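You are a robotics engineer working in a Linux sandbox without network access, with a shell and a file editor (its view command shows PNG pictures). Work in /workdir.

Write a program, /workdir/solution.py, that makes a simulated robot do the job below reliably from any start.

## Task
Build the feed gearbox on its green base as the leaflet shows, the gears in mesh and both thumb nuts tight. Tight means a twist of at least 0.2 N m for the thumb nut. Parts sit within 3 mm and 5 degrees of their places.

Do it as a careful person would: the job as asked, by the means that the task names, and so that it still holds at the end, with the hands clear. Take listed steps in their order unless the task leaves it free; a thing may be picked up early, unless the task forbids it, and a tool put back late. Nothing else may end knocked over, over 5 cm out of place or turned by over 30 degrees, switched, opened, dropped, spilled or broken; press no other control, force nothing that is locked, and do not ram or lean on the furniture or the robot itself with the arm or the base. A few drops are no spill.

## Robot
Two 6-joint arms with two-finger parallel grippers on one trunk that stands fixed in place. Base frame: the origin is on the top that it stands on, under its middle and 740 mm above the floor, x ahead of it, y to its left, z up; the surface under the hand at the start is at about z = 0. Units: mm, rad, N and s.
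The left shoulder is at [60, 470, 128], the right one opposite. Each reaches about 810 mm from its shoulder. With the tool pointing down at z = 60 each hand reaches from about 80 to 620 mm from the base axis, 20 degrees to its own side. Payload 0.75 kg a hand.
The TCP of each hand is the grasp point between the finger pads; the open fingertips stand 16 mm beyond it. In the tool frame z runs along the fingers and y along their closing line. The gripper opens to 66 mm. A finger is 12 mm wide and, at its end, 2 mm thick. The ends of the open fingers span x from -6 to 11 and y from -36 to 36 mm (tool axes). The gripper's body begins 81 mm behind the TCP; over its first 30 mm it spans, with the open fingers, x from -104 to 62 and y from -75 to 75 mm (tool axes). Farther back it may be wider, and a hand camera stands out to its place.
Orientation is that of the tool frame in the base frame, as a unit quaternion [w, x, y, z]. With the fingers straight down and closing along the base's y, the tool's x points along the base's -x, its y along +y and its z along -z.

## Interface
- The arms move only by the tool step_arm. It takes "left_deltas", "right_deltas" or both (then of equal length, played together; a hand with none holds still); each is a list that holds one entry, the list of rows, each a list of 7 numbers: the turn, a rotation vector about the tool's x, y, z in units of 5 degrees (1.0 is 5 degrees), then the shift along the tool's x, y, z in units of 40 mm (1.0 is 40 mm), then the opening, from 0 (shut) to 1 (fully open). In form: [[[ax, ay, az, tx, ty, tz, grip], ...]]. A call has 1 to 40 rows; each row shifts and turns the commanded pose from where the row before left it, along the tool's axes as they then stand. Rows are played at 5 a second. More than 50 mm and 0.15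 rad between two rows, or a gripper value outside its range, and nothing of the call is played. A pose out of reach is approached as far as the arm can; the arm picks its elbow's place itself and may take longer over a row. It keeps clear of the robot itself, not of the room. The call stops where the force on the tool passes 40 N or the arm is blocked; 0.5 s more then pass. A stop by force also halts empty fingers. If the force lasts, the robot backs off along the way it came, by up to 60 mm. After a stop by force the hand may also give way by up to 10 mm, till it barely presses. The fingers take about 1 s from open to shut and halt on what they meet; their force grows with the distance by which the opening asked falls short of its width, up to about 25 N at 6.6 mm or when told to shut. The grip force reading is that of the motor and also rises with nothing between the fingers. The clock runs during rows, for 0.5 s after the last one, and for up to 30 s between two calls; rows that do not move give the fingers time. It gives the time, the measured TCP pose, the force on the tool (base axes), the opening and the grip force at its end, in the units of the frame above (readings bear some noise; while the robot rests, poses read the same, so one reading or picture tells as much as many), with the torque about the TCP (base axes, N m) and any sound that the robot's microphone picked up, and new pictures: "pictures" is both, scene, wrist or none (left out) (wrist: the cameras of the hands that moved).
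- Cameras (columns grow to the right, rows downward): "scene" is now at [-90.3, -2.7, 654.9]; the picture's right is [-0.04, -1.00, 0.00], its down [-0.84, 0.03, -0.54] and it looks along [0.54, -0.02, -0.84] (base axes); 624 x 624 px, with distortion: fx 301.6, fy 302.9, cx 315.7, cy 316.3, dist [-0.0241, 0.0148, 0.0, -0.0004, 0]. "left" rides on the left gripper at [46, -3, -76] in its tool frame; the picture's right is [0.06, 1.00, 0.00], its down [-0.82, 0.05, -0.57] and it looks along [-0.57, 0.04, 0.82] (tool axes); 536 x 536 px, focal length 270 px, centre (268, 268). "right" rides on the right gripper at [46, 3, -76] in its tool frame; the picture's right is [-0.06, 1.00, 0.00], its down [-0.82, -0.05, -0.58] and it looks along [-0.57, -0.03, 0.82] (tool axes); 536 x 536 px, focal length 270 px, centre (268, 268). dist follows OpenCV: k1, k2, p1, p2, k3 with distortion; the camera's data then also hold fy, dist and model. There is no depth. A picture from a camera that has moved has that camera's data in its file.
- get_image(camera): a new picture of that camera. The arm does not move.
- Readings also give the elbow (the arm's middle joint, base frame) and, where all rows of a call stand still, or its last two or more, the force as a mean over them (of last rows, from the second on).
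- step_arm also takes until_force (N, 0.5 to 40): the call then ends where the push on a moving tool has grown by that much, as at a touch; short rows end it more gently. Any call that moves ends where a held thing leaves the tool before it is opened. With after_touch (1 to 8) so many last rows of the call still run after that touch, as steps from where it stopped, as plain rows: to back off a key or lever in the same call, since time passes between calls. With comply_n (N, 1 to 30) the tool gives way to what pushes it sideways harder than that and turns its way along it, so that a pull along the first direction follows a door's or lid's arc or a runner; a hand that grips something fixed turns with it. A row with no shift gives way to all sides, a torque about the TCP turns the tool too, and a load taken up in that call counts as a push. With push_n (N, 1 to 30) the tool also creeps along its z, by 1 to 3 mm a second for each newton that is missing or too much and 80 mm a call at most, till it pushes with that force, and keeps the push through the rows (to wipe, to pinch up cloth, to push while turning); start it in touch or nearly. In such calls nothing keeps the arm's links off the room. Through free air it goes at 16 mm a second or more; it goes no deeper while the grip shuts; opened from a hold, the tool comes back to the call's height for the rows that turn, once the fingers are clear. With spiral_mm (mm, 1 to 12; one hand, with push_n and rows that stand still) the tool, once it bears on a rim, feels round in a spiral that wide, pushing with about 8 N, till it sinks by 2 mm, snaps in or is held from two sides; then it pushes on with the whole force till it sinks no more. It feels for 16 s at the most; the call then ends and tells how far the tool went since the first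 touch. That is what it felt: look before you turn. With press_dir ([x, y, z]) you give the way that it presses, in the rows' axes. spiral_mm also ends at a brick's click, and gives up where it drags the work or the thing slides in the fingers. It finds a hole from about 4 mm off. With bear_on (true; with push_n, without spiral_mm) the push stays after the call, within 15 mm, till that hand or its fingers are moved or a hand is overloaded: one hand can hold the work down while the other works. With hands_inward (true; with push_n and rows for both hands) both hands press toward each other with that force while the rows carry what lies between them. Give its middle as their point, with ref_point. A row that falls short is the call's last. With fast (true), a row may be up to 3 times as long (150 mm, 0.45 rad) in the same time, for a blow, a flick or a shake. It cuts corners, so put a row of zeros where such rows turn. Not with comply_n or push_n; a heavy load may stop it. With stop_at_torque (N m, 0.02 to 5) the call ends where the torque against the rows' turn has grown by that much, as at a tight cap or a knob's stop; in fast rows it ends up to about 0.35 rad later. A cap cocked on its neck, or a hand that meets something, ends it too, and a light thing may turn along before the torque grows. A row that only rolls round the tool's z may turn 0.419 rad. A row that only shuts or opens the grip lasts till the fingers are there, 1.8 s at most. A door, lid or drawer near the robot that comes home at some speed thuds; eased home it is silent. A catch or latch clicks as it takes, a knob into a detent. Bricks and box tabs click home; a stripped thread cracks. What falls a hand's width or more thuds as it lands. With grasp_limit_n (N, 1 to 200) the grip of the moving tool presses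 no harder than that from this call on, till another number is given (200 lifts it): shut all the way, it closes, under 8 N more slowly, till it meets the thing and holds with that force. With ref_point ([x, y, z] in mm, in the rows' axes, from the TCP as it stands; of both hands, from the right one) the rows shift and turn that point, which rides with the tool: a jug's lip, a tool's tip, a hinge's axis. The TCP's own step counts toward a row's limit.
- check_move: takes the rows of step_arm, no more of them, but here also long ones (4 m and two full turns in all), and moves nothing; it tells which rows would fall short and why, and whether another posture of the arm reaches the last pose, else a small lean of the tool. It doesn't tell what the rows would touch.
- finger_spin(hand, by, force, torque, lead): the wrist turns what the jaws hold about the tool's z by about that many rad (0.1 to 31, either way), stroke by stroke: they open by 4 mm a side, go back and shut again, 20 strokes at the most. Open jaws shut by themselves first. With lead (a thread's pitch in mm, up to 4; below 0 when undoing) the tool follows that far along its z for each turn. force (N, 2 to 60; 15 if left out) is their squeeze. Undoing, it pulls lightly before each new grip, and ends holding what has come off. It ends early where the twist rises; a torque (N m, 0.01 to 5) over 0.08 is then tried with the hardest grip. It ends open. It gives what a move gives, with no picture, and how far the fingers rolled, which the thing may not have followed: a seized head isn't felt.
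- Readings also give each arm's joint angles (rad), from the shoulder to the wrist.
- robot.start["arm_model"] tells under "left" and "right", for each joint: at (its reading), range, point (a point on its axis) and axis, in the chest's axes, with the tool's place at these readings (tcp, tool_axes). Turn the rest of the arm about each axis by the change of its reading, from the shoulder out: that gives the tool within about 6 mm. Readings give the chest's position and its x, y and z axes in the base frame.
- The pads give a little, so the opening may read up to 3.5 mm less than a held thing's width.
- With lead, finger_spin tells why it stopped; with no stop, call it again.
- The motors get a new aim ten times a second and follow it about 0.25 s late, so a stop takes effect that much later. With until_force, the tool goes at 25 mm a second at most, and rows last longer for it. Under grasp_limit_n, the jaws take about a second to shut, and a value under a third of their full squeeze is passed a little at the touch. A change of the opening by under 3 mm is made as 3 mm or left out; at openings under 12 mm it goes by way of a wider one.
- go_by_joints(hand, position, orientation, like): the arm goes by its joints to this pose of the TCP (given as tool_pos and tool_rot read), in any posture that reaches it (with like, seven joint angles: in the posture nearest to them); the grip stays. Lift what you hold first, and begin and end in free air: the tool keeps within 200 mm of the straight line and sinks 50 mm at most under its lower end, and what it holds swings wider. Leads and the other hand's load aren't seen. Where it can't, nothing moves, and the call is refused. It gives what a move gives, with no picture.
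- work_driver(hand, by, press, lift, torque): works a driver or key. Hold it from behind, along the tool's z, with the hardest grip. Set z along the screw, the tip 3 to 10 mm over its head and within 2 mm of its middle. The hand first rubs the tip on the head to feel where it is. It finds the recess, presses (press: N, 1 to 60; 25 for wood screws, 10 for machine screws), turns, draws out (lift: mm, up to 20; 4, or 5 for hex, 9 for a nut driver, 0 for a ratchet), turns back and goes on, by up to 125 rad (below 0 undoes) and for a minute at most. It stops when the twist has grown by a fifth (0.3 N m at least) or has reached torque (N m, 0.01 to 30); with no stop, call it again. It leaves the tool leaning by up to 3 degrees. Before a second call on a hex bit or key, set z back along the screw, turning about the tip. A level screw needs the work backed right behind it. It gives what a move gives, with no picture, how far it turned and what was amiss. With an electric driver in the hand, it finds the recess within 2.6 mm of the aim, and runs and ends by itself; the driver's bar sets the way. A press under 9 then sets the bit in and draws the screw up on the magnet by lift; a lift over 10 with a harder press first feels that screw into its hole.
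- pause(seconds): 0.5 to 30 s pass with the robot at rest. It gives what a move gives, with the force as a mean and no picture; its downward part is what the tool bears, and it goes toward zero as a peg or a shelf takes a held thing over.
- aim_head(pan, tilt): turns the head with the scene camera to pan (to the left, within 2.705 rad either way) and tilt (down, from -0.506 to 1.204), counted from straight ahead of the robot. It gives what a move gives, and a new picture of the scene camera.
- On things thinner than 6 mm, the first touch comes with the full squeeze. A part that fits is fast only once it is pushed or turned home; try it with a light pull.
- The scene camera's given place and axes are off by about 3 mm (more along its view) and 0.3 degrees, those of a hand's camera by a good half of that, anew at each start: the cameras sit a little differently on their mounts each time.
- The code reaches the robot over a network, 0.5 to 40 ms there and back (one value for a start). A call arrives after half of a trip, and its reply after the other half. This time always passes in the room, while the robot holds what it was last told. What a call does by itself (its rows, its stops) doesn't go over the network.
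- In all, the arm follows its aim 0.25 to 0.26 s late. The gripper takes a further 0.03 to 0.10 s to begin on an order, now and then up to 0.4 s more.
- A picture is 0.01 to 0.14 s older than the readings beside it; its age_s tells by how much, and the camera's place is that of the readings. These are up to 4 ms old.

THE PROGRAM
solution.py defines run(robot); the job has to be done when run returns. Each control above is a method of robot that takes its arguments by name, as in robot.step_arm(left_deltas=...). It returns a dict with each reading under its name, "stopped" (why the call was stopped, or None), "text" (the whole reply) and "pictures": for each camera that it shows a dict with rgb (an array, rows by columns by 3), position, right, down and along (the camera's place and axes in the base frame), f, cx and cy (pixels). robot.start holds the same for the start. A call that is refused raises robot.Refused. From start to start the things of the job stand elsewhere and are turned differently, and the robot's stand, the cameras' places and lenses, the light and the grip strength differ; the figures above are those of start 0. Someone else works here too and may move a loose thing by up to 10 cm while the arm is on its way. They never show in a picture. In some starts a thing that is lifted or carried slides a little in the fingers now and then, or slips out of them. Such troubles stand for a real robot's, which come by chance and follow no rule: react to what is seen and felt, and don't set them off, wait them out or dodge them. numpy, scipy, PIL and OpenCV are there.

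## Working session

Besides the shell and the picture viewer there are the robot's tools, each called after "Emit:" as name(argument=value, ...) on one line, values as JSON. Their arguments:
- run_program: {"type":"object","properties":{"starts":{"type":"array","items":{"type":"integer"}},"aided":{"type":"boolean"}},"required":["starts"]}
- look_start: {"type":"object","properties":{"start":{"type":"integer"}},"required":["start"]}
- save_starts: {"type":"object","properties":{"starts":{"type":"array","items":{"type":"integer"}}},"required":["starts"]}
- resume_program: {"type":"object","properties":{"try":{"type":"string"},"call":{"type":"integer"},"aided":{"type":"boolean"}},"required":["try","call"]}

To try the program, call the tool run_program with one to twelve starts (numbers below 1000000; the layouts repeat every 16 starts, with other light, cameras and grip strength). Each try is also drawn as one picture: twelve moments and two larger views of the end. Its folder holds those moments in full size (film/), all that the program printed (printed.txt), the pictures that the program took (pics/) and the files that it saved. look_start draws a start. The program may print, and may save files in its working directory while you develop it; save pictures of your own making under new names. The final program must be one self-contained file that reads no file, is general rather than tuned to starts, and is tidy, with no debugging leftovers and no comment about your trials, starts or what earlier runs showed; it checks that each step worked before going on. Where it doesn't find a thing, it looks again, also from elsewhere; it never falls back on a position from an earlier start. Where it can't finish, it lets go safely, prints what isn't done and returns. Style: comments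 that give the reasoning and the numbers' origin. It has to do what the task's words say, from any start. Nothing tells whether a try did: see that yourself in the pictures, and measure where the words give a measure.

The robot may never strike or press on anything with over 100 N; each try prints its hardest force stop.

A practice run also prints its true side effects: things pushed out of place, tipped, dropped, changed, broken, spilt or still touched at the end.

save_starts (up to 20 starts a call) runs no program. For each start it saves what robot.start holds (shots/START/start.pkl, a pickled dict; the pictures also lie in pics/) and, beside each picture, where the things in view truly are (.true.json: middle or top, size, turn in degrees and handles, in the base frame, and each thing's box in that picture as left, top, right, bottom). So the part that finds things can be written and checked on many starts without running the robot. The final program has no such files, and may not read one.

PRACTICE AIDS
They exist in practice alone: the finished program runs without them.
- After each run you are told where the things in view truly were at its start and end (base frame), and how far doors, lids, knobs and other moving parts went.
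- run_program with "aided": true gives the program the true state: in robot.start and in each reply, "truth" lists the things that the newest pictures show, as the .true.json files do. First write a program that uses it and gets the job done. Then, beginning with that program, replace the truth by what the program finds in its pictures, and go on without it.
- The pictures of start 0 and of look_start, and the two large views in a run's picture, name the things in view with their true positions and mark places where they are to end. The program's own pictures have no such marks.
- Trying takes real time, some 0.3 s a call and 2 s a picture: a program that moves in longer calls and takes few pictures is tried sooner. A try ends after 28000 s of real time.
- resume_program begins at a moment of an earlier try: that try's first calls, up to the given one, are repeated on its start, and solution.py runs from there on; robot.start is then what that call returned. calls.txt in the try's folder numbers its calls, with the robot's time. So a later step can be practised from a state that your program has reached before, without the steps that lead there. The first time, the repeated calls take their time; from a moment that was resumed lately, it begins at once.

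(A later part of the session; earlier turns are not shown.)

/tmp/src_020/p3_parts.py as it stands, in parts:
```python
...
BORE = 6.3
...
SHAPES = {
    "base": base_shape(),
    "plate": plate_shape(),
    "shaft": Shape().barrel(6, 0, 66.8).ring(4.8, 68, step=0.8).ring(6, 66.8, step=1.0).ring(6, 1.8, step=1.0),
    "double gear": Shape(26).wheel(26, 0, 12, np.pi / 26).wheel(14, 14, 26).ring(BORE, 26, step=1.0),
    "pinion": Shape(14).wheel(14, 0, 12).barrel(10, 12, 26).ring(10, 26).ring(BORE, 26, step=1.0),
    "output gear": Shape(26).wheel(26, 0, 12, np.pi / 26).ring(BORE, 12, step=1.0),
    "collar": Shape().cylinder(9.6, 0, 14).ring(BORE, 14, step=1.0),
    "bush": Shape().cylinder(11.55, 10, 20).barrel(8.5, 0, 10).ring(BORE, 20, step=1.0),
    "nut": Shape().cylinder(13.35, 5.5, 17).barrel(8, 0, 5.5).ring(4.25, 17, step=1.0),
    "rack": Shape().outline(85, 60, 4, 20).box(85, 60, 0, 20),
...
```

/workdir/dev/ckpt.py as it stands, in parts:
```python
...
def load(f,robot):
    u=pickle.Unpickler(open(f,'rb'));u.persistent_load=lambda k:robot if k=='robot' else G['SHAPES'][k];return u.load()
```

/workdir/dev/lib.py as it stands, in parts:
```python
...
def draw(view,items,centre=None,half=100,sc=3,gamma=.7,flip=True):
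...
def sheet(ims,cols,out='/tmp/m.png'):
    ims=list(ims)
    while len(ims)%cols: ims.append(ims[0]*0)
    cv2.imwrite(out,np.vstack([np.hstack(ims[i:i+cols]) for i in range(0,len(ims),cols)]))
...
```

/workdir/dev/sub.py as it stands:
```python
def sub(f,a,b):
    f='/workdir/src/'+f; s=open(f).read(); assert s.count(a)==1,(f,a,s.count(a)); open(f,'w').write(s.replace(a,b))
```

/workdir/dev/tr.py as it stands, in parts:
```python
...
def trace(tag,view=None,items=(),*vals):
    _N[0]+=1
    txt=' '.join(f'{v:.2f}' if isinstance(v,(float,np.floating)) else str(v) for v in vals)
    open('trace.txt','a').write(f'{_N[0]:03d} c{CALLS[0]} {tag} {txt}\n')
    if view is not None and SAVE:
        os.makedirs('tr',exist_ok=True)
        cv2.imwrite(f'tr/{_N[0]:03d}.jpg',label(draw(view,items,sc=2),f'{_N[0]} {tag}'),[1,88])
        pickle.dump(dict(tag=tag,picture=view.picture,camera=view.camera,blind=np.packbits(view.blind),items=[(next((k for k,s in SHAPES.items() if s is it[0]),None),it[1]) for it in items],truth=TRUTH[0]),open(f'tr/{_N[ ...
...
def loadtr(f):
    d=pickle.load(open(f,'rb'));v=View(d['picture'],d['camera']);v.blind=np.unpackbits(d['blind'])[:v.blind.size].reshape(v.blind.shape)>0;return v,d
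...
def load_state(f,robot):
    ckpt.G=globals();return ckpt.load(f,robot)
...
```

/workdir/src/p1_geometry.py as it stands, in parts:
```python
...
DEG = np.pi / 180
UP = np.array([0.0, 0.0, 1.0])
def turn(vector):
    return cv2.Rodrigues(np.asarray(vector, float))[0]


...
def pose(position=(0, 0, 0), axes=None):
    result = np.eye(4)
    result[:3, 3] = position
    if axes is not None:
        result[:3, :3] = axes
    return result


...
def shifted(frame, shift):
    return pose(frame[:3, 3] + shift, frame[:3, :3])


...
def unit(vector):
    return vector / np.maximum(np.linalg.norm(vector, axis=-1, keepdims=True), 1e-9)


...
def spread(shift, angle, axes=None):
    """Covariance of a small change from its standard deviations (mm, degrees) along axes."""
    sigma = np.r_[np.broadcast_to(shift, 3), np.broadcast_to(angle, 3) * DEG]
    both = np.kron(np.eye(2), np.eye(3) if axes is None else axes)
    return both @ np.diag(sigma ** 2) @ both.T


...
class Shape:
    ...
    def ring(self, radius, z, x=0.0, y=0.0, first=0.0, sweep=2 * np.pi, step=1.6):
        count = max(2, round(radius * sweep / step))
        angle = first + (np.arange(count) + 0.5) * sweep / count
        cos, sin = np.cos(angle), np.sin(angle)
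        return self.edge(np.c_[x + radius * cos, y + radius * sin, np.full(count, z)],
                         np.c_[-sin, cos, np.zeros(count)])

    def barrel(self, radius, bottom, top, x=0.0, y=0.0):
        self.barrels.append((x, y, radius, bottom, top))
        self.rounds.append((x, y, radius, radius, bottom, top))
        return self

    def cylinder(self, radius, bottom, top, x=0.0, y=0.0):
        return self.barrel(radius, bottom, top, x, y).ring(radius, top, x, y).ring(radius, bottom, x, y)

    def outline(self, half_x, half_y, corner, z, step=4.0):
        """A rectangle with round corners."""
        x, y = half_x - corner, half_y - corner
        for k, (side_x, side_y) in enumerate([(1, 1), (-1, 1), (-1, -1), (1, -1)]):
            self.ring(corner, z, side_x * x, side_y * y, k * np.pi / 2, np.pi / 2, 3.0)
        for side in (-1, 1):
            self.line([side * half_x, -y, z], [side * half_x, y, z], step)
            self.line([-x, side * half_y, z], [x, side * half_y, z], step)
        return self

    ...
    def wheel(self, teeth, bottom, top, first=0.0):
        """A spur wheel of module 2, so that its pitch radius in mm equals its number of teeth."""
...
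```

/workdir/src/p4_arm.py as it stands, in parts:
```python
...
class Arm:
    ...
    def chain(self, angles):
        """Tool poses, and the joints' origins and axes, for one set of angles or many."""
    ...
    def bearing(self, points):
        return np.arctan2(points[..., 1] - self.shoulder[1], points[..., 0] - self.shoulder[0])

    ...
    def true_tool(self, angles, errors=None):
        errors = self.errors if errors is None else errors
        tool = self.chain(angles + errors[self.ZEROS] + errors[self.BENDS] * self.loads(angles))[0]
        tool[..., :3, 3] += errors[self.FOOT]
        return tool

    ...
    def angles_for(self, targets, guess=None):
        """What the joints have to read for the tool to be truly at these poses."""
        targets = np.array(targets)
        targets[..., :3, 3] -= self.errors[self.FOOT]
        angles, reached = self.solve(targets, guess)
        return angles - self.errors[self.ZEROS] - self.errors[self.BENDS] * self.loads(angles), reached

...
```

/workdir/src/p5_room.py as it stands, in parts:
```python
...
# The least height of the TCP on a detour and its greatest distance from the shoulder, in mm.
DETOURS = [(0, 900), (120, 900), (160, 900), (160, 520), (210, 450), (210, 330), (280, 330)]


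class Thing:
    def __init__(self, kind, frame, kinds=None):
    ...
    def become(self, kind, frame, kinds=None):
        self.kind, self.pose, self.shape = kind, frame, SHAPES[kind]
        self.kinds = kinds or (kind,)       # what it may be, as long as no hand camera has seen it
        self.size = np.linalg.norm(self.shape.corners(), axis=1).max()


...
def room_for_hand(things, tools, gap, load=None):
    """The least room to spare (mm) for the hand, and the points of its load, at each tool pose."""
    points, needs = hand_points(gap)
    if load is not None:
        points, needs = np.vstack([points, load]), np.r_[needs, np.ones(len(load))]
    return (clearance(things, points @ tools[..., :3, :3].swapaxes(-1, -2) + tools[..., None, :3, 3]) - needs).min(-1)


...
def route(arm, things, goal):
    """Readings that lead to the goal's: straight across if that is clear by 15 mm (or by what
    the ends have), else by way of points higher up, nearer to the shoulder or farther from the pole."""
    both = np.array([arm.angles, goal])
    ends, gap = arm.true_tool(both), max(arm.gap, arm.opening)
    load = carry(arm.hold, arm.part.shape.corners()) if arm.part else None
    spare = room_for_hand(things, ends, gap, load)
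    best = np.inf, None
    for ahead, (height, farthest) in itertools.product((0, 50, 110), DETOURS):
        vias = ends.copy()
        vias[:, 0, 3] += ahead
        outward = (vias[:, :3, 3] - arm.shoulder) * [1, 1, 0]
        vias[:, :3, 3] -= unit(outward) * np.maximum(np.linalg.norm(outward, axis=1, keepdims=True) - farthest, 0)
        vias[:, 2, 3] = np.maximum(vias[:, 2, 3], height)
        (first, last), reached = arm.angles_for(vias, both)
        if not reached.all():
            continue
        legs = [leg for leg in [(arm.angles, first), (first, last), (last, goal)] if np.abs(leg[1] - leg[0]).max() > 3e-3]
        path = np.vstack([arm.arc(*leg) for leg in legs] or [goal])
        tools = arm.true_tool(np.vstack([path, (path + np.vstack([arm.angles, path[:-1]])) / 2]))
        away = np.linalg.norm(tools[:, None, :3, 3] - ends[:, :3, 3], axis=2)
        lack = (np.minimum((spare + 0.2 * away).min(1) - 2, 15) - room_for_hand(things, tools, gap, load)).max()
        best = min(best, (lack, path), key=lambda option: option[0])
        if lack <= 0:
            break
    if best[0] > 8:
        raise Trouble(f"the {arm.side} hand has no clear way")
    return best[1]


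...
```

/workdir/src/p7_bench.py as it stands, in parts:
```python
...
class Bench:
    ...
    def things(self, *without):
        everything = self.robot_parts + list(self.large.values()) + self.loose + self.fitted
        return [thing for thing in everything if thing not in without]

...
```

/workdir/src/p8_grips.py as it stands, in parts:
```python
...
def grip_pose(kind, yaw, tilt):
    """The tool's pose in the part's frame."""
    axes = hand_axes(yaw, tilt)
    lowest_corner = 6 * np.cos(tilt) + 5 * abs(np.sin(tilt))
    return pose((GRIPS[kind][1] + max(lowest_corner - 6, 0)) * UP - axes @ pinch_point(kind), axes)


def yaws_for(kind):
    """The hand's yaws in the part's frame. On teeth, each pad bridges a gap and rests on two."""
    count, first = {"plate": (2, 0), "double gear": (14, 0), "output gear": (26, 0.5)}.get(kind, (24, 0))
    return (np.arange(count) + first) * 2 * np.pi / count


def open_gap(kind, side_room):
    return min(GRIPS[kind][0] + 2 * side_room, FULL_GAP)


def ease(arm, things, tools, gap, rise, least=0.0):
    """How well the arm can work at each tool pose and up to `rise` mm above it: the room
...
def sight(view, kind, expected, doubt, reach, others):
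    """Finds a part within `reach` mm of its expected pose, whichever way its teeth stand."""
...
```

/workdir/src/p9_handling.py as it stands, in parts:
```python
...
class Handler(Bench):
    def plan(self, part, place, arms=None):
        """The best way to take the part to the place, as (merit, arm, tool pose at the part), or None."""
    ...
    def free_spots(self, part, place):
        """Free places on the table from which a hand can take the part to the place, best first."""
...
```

```bash
cd /workdir; cat > /tmp/p1.py <<'E'
for f in('lib','aid','tr'): exec(open(f'/workdir/dev/{f}.py').read())
os.chdir('/tmp')
b,place=load_state(sorted(glob.glob('/workdir/runs/021_start41/ck/*trouble.pkl'))[0],None)
print([(t.kind,t.pose[:3,3].round().tolist(),t.kinds) for t in b.things()])
part=[t for t in b.loose if t.kind=='bush'][0]
for part in [t for t in b.loose if t.kind=='bush']:
  grips=np.array([grip_pose(part.kind,yaw,tilt) for tilt in place.tilts for yaw in yaws_for(part.kind)])
  for arm in b.arms:
    take=ease(arm,b.things(),part.pose@grips,open_gap(part.kind,7),LOOK_HEIGHT);give=ease(arm,b.things(part),place.pose@grips,open_gap(part.kind,4),place.rise)
    print(part.pose[:3,3],arm.side,np.isfinite(take).reshape(9,-1).sum(1),np.isfinite(give).reshape(9,-1).sum(1),room_for_hand(b.things(),place.pose@grips,open_gap('bush',4)).reshape(9,-1).max(1))
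print(place.pose)
E
python3 /tmp/p1.py; sed 's/  */ /g' runs/021_start41/trace.txt | awk '$1>=140 && $1<=157' | cut -c1-140 | grep -v "hold"; sed 's/  */ /g' runs/021_start46/trace.txt | awk '$1>=104 && $1<=112' | cut -c1-140
```

```text
[('pole', [0.0, 0.0, 0.0], ('pole',)), ('foot', [60.0, 470.0, 0.0], ('foot',)), ('foot', [60.0, -470.0, 0.0], ('foot',)), ('leaflet', [497.0, 66.0, -0.0], ('leaflet',)), ('base', [225.0, 50.0, -0.0], ('base',)), ('rest', [353.0, 69.0, -0.0], ('rest',)), ('board', [264.0, -197.0, -0.0], ('board',)), ('rack', [135.0, 282.0, 0.0], ('rack',)), ('bush', [104.0, 338.0, 20.0], ('bush',)), ('bush', [103.0, 282.0, 20.0], ('bush',)), ('nut', [395.0, -152.0, 0.0], ('nut', 'shaft')), ('nut', [167.0, -277.0, 0.0], ('nut', 'shaft')), ('shaft', [225.0, 50.0, 7.0], ('shaft',)), ('shaft', [225.0, 90.0, 8.0], ('shaft',)), ('shaft', [225.0, 10.0, 6.0], ('shaft',)), ('double gear', [225.0, 50.0, 24.0], ('double gear',)), ('pinion', [225.0, 89.0, 22.0], ('pinion',)), ('collar', [225.0, 9.0, 23.0], ('collar',)), ('output gear', [226.0, 10.0, 36.0], ('output gear',)), ('plate', [225.0, 50.0, 50.0], ('plate',)), ('bush', [225.0, 50.0, 50.0], ('bush',))]
[103.9  338.09  20.01] left [ 0  0  4  0  6  0  8  1 10] [0 0 0 0 0 0 0 0 0] [-0.73 -0.82 -0.5  -1.09 -0.44 -1.35 -0.38 -1.59 -0.32]
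[103.9  338.09  20.01] right [0 0 0 0 0 0 0 0 0] [0 0 0 0 0 0 0 0 0] [-0.73 -0.82 -0.5  -1.09 -0.44 -1.35 -0.38 -1.59 -0.32]
[102.91 282.1   20.01] left [19 20 17 17 17 13 17 13 13] [0 0 0 0 0 0 0 0 0] [-0.73 -0.82 -0.5  -1.09 -0.44 -1.35 -0.38 -1.59 -0.32]
[102.91 282.1   20.01] right [0 0 0 0 0 0 0 0 0] [0 0 0 0 0 0 0 0 0] [-0.73 -0.82 -0.5  -1.09 -0.44 -1.35 -0.38 -1.59 -0.32]
[[ -0.     1.     0.   224.99]
 [ -1.    -0.    -0.    90.26]
 [ -0.    -0.     1.    49.47]
 [  0.     0.     0.     1.  ]]
140 c188 examine bush bush 0.90 112 [102.42 226.82 20.21] 0.42 T[5, -1, 0] tilt 0
141 c189 examine bush bush 0.86 111 [102.67 226.48 20.03] 0.70 T[4, -1, 0] tilt 0
142 c194 closed 22.90 [ 0.32 0.03 -0.12]
145 c196 register 0.95 118 [-0.24 -0.23 -0.22 -0.05 0.04 -0.15]
147 c197 register 0.95 117 [-0.36 -0.09 0.29 0.02 0.01 -0.02]
148 c199 above [-0.24 0.56 27.54] 0.23 [-1.3 4.4 -0.9]
149 c200 sink 17 r1.6 [-0.25 -0.55 18.27] 0.04 [0.5 0.1 1. ]
150 c201 sink 12 r0.0 [ 0.66 -0.17 14.87] 0.10 [ 1. -0.6 2.3]
151 c202 sink 2 r1.0 [0.55 0.2 7.68] 0.12 [-0.5 3.2 6.8]
152 c203 sink -3 r0.0 [ 0.55 -0.01 0.51] 0.20 [0.6 0.6 5.9]
153 c204 sink -4 r0.0 [ 0.55 -0.01 0.51] 0.20 [1.2 0.2 8.8]
154 c206 register 0.95 123 [ 0.56 -0.07 0.06 -0.01 -0.05 0.03]
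155 c206 released 0.91 71 [ 0.23 -0.08 0.78] T[5, -1, -1] tilt 0
156 c208 survey [('bush', [103, 338]), ('bush', [102, 282])]
157 c208 TROUBLE no hand can bring the bush to its place
104 c129 sink 28 r0.0 [-1.15 -0.62 27.9 ] 0.38 [-0.7 0.8 2.5]
105 c130 sink 13 r0.0 [-0.24 0.26 13.54] 0.31 [-0.6 1.2 2.1]
106 c131 sink -4 r0.0 [-0.92 0.56 0.06] 0.42 [-0.7 -1.1 12.6]
107 c133 register 0.81 229 [-0.02 -0.4 -0.03 0.12 0.01 0.1 ]
108 c133 released 0.92 52 [0.04 0.22 0.69] T[2, -9, -1] tilt 0
109 c135 survey [('output gear', [8, -159])]
110 c135 TROUBLE the right hand has no clear way
111 c137 survey [('output gear', [8, -159])]
112 c137 TROUBLE the right hand has no clear way
```

```bash
cd /workdir; cat > /tmp/p2.py <<'E'
for f in('lib','aid','tr'): exec(open(f'/workdir/dev/{f}.py').read())
os.chdir('/tmp')
b,place=load_state(sorted(glob.glob('/workdir/runs/021_start46/ck/*trouble.pkl'))[0],None)
print([(t.kind,t.pose[:3,3].round().tolist()) for t in b.things()][:12])
part=[t for t in b.loose if 'output gear' in t.kinds][0];part.become('output gear',part.pose,part.kinds)
goal=next(g for g in itertools.chain([place],b.free_spots(part,place)) if b.plan(part,g))
m,arm,tool=b.plan(part,goal);print(goal is place,m,arm.side,tool)
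T=shifted(tool,50*UP);q=arm.angles_for(T)[0];print(arm.angles,q,room_for_hand(b.things(),np.array([T,tool]),66))
things=b.things();both=np.array([arm.angles,q]);ends=arm.true_tool(both);gap=66;spare=room_for_hand(things,ends,gap)
for ahead,(height,farthest) in itertools.product((0,50,110),DETOURS):
        vias = ends.copy();vias[:, 0, 3] += ahead
        outward = (vias[:, :3, 3] - arm.shoulder) * [1, 1, 0]
        vias[:, :3, 3] -= unit(outward) * np.maximum(np.linalg.norm(outward, axis=1, keepdims=True) - farthest, 0)
        vias[:, 2, 3] = np.maximum(vias[:, 2, 3], height)
        (first, last), reached = arm.angles_for(vias, both)
        if not reached.all(): print('unreached');continue
        legs = [leg for leg in [(arm.angles, first), (first, last), (last, q)] if np.abs(leg[1] - leg[0]).max() > 3e-3]
        path = np.vstack([arm.arc(*leg) for leg in legs]);tools=arm.true_tool(path)
        away = np.linalg.norm(tools[:, None, :3, 3] - ends[:, :3, 3], axis=2)
        lack = (np.minimum((spare + 0.2 * away).min(1) - 2, 15) - room_for_hand(things, tools, gap))
        k=lack.argmax();print(ahead,height,farthest,lack.max().round(1),tools[k,:3,3],[t.kind for t in things if room_for_hand([t],tools[k:k+1],gap)[0]<15])
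E
python3 /tmp/p2.py
```

```text
[('pole', [0.0, 0.0, 0.0]), ('foot', [60.0, 470.0, 0.0]), ('foot', [60.0, -470.0, 0.0]), ('leaflet', [478.0, 18.0, -0.0]), ('base', [228.0, -91.0, 0.0]), ('plate', [349.0, -54.0, 20.0]), ('rest', [349.0, -54.0, -0.0]), ('board', [257.0, -337.0, -0.0]), ('rack', [166.0, 177.0, -0.0]), ('bush', [138.0, 235.0, 20.0]), ('bush', [134.0, 179.0, 20.0]), ('bush', [130.0, 123.0, 20.0])]
True 27.525375389166356 right [[   0.93   -0.36    0.      6.68]
 [  -0.36   -0.93   -0.   -159.14]
 [   0.      0.     -1.     19.12]
 [   0.      0.      0.      1.  ]]
[-0.03 -0.45  2.04 -0.01  1.51 -0.07] [ 1.76 -0.01  2.15 -0.01  0.98 -1.05] [10.64  2.09]
0 0 900 14.7 [  43.2  -157.4    78.99] ['pole']
0 120 900 13.5 [  43.3  -158.8   126.49] ['pole']
0 160 900 12.8 [  43.35 -159.53  163.82] ['pole']
0 160 520 12.8 [  43.35 -159.53  163.82] ['pole']
0 210 450 17.9 [   5.52 -152.94  174.77] ['pole']
0 210 330 17.9 [   5.52 -152.94  174.77] ['pole']
0 280 330 30.1 [   3.23 -140.75  174.55] ['pole']
50 0 900 11.3 [  31.78 -158.1    69.11] ['pole']
50 120 900 13.7 [  31.67 -157.03   94.55] ['pole']
50 160 900 15.5 [  39.88 -155.13  129.7 ] ['pole']
50 160 520 15.5 [  39.88 -155.13  129.7 ] ['pole']
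50 210 450 20.6 [  36.08 -150.15  153.64] ['pole']
50 210 330 20.6 [  36.08 -150.15  153.64] ['pole']
50 280 330 29.6 [  26.1  -140.    159.49] ['pole']
110 0 900 14.6 [  34.09 -155.41   69.11] ['pole']
110 120 900 16.0 [  34.01 -154.61   81.83] ['pole']
110 160 900 18.0 [  33.84 -152.85   91.83] ['pole']
110 160 520 18.0 [  33.84 -152.85   91.83] ['pole']
110 210 450 21.6 [  50.32 -146.43  125.46] ['pole']
110 210 330 21.6 [  50.32 -146.43  125.46] ['pole']
110 280 330 30.8 [  36.78 -140.05  129.36] ['pole']
```

```bash
cd /workdir; cat > /tmp/e5.py <<'E'
exec(open('/workdir/dev/sub.py').read())
# ---- router
sub('p5_room.py','''    for ahead, (height, farthest) in itertools.product((0, 50, 110), DETOURS):
        vias = ends.copy()
        vias[:, 0, 3] += ahead
        outward = (vias[:, :3, 3] - arm.shoulder) * [1, 1, 0]
        vias[:, :3, 3] -= unit(outward) * np.maximum(np.linalg.norm(outward, axis=1, keepdims=True) - farthest, 0)
''','''    for (ahead, inward), (height, farthest) in itertools.product(SIDESTEPS, DETOURS):
        vias = ends.copy()
        vias[:, 0, 3] += ahead
        outward = (vias[:, :3, 3] - arm.shoulder) * [1, 1, 0]
        reach = np.linalg.norm(outward, axis=1, keepdims=True)
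        vias[:, :3, 3] -= unit(outward) * np.maximum(reach - farthest, inward * (reach > 280))
''')
sub('p5_room.py','''(210, 330), (280, 330)]
''','''(210, 330), (280, 330)]
# How far a detour's ends are moved ahead and toward the shoulder, to get round the head's pole.
SIDESTEPS = [(0, 0), (50, 0), (0, 60), (110, 0), (60, 60)]
''')
# ---- shapes seen from below
sub('p3_parts.py','''.ring(6, 66.8, step=1.0).ring(6, 1.8, step=1.0),''','''.ring(6, 66.8, step=1.0).ring(6, 1.8, step=1.0),''')
sub('p3_parts.py','''Shape().cylinder(9.6, 0, 14).ring(BORE, 14, step=1.0),''','''Shape().cylinder(9.6, 0, 14).bore(BORE, 14),''')
sub('p3_parts.py','''Shape().cylinder(11.55, 10, 20).barrel(8.5, 0, 10).ring(BORE, 20, step=1.0),''','''Shape().cylinder(11.55, 10, 20).cylinder(8.5, 0, 10).bore(BORE, 20),''')
sub('p3_parts.py','''Shape().cylinder(13.35, 5.5, 17).barrel(8, 0, 5.5).ring(4.25, 17, step=1.0),''','''Shape().cylinder(13.35, 5.5, 17).cylinder(8, 0, 5.5).bore(4.25, 17),''')
sub('p3_parts.py','''.wheel(14, 14, 26).ring(BORE, 26, step=1.0),''','''.wheel(14, 14, 26).bore(BORE, 26),''')
sub('p3_parts.py','''.ring(10, 26).ring(BORE, 26, step=1.0),''','''.ring(10, 26).bore(BORE, 26),''')
sub('p3_parts.py','''.wheel(26, 0, 12, np.pi / 26).ring(BORE, 12, step=1.0),''','''.wheel(26, 0, 12, np.pi / 26).bore(BORE, 12),''')
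sub('p1_geometry.py','''    def outline(self''','''    def bore(self, radius, top):
        return self.ring(radius, top, step=1.0).ring(radius, 0, step=1.0)

    def outline(self''')
open('/workdir/src/p3_parts.py','a').write('''
# The angles from upright at which a part that has fallen can come to rest, by its outline and
# its centre of mass. Shaft and collar are the same either way up; the flat parts stay flat.
TUMBLES = {"shaft": [90], "collar": [90], "bush": [73, 90, 180], "nut": [46, 90, 180], "pinion": [90, 113]}


def resting(kind, place, lean=0.0, bearing=0.0):
    """The pose of a part that rests with its middle over a place, its top leaning toward the bearing."""
    axes = turn(bearing * UP) @ turn([0, lean, 0])
    corners = SHAPES[kind].corners()
    middle = axes @ (corners[:, 2].max() / 2 * UP)
    return pose(place - [middle[0], middle[1], (corners @ axes[2]).min()], axes)
''')
E
python3 /tmp/e5.py; cat > /tmp/inv.py <<'E'
for f in('lib','aid','tr'): exec(open(f'/workdir/dev/{f}.py').read())
import re
out=[]
for d in sorted(glob.glob('/workdir/runs/021*')):
    for l in open(d+'/trace.txt'):
        m=re.search(r'^(\d+) c\d+ examine (nut|bush) .*tilt (\d+)',l)
        if not m or 'T none' in l: continue
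        v,dd=loadtr(f'{d}/tr/{m[1]}.pkl');k,F=dd['items'][0]
        T=np.array(re.search(r'T\[(.*?)\]',l)[1].split(','),float)
        if np.abs(T).max()>12: continue
        lv=round(F[2,3]/10)*10;p=np.r_[F[:2,3],lv]
        s=[sight(v,k,resting(k,p,a*DEG),spread([10,10,.8],[1,1,10]),6,()) for a in (0,180)]
        print(d[-2:],m[1],k,'tilt',m[3],'old',l.split()[5],'%.2f %d  inv %.2f %d'%(s[0].score,s[0].count,s[1].score,s[1].count))
        if m[3]=='180' or len(out)<2: out+=[draw(v,[(SHAPES[k],x.pose)],p+8*UP,35,4) for x in s]
sheet(out,4)
E
python3 /tmp/inv.py | awk '{a[$3" "$5]=a[$3" "$5] sprintf(" %s/%s/%s",$7,$8,$11)} END{for(k in a) print k":"a[k]}'; python3 -c "
import pickle;d=pickle.load(open('/workdir/shots/0/start.pkl','rb'));print(d['arm_model']['left']['range'])"
```

```text
nut 90: 0.34/0.34/0.33
bush 0: 0.91/0.91/0.44 0.91/0.91/0.44 0.95/0.94/0.49 0.93/0.93/0.42 0.96/0.96/0.61 0.97/0.97/0.51 0.90/0.90/0.51 0.89/0.88/0.47 0.91/0.91/0.55 0.85/0.84/0.36 0.85/0.86/0.53 0.81/0.81/0.44 0.85/0.85/0.42 0.86/0.86/0.44 0.88/0.88/0.50 0.85/0.85/0.44 0.89/0.89/0.49 0.86/0.87/0.47 0.90/0.90/0.50 0.86/0.87/0.42 0.94/0.94/0.51 0.93/0.94/0.54 0.87/0.88/0.46 0.84/0.84/0.44 0.86/0.86/0.42 0.85/0.85/0.41
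nut 180: 0.66/0.66/0.71 0.55/0.55/0.68
nut 0: 0.79/0.79/0.41 0.78/0.78/0.34 0.77/0.78/0.45 0.76/0.77/0.36 0.70/0.70/0.42 0.69/0.69/0.32 0.78/0.78/0.50 0.79/0.79/0.51 0.69/0.69/0.27 0.69/0.69/0.21 0.69/0.69/0.40 0.69/0.69/0.29 0.76/0.77/0.44 0.76/0.77/0.35 0.69/0.70/0.39 0.70/0.70/0.31 0.79/0.78/0.40 0.75/0.75/0.39 0.69/0.69/0.41 0.68/0.68/0.36 0.75/0.75/0.38 0.75/0.74/0.34 0.64/0.64/0.45 0.63/0.63/0.41 0.64/0.64/0.33 0.62/0.62/0.29 0.77/0.78/0.40 0.81/0.80/0.44 0.74/0.74/0.42 0.69/0.69/0.35 0.69/0.69/0.41 0.66/0.66/0.30
[[-3.05433, 3.05433], [-1.81514, 1.22173], [0.0, 0.0], [0.03491, 3.10669], [-3.05433, 3.05433], [-1.8326, 2.19911], [-3.05433, 3.05433]]
```

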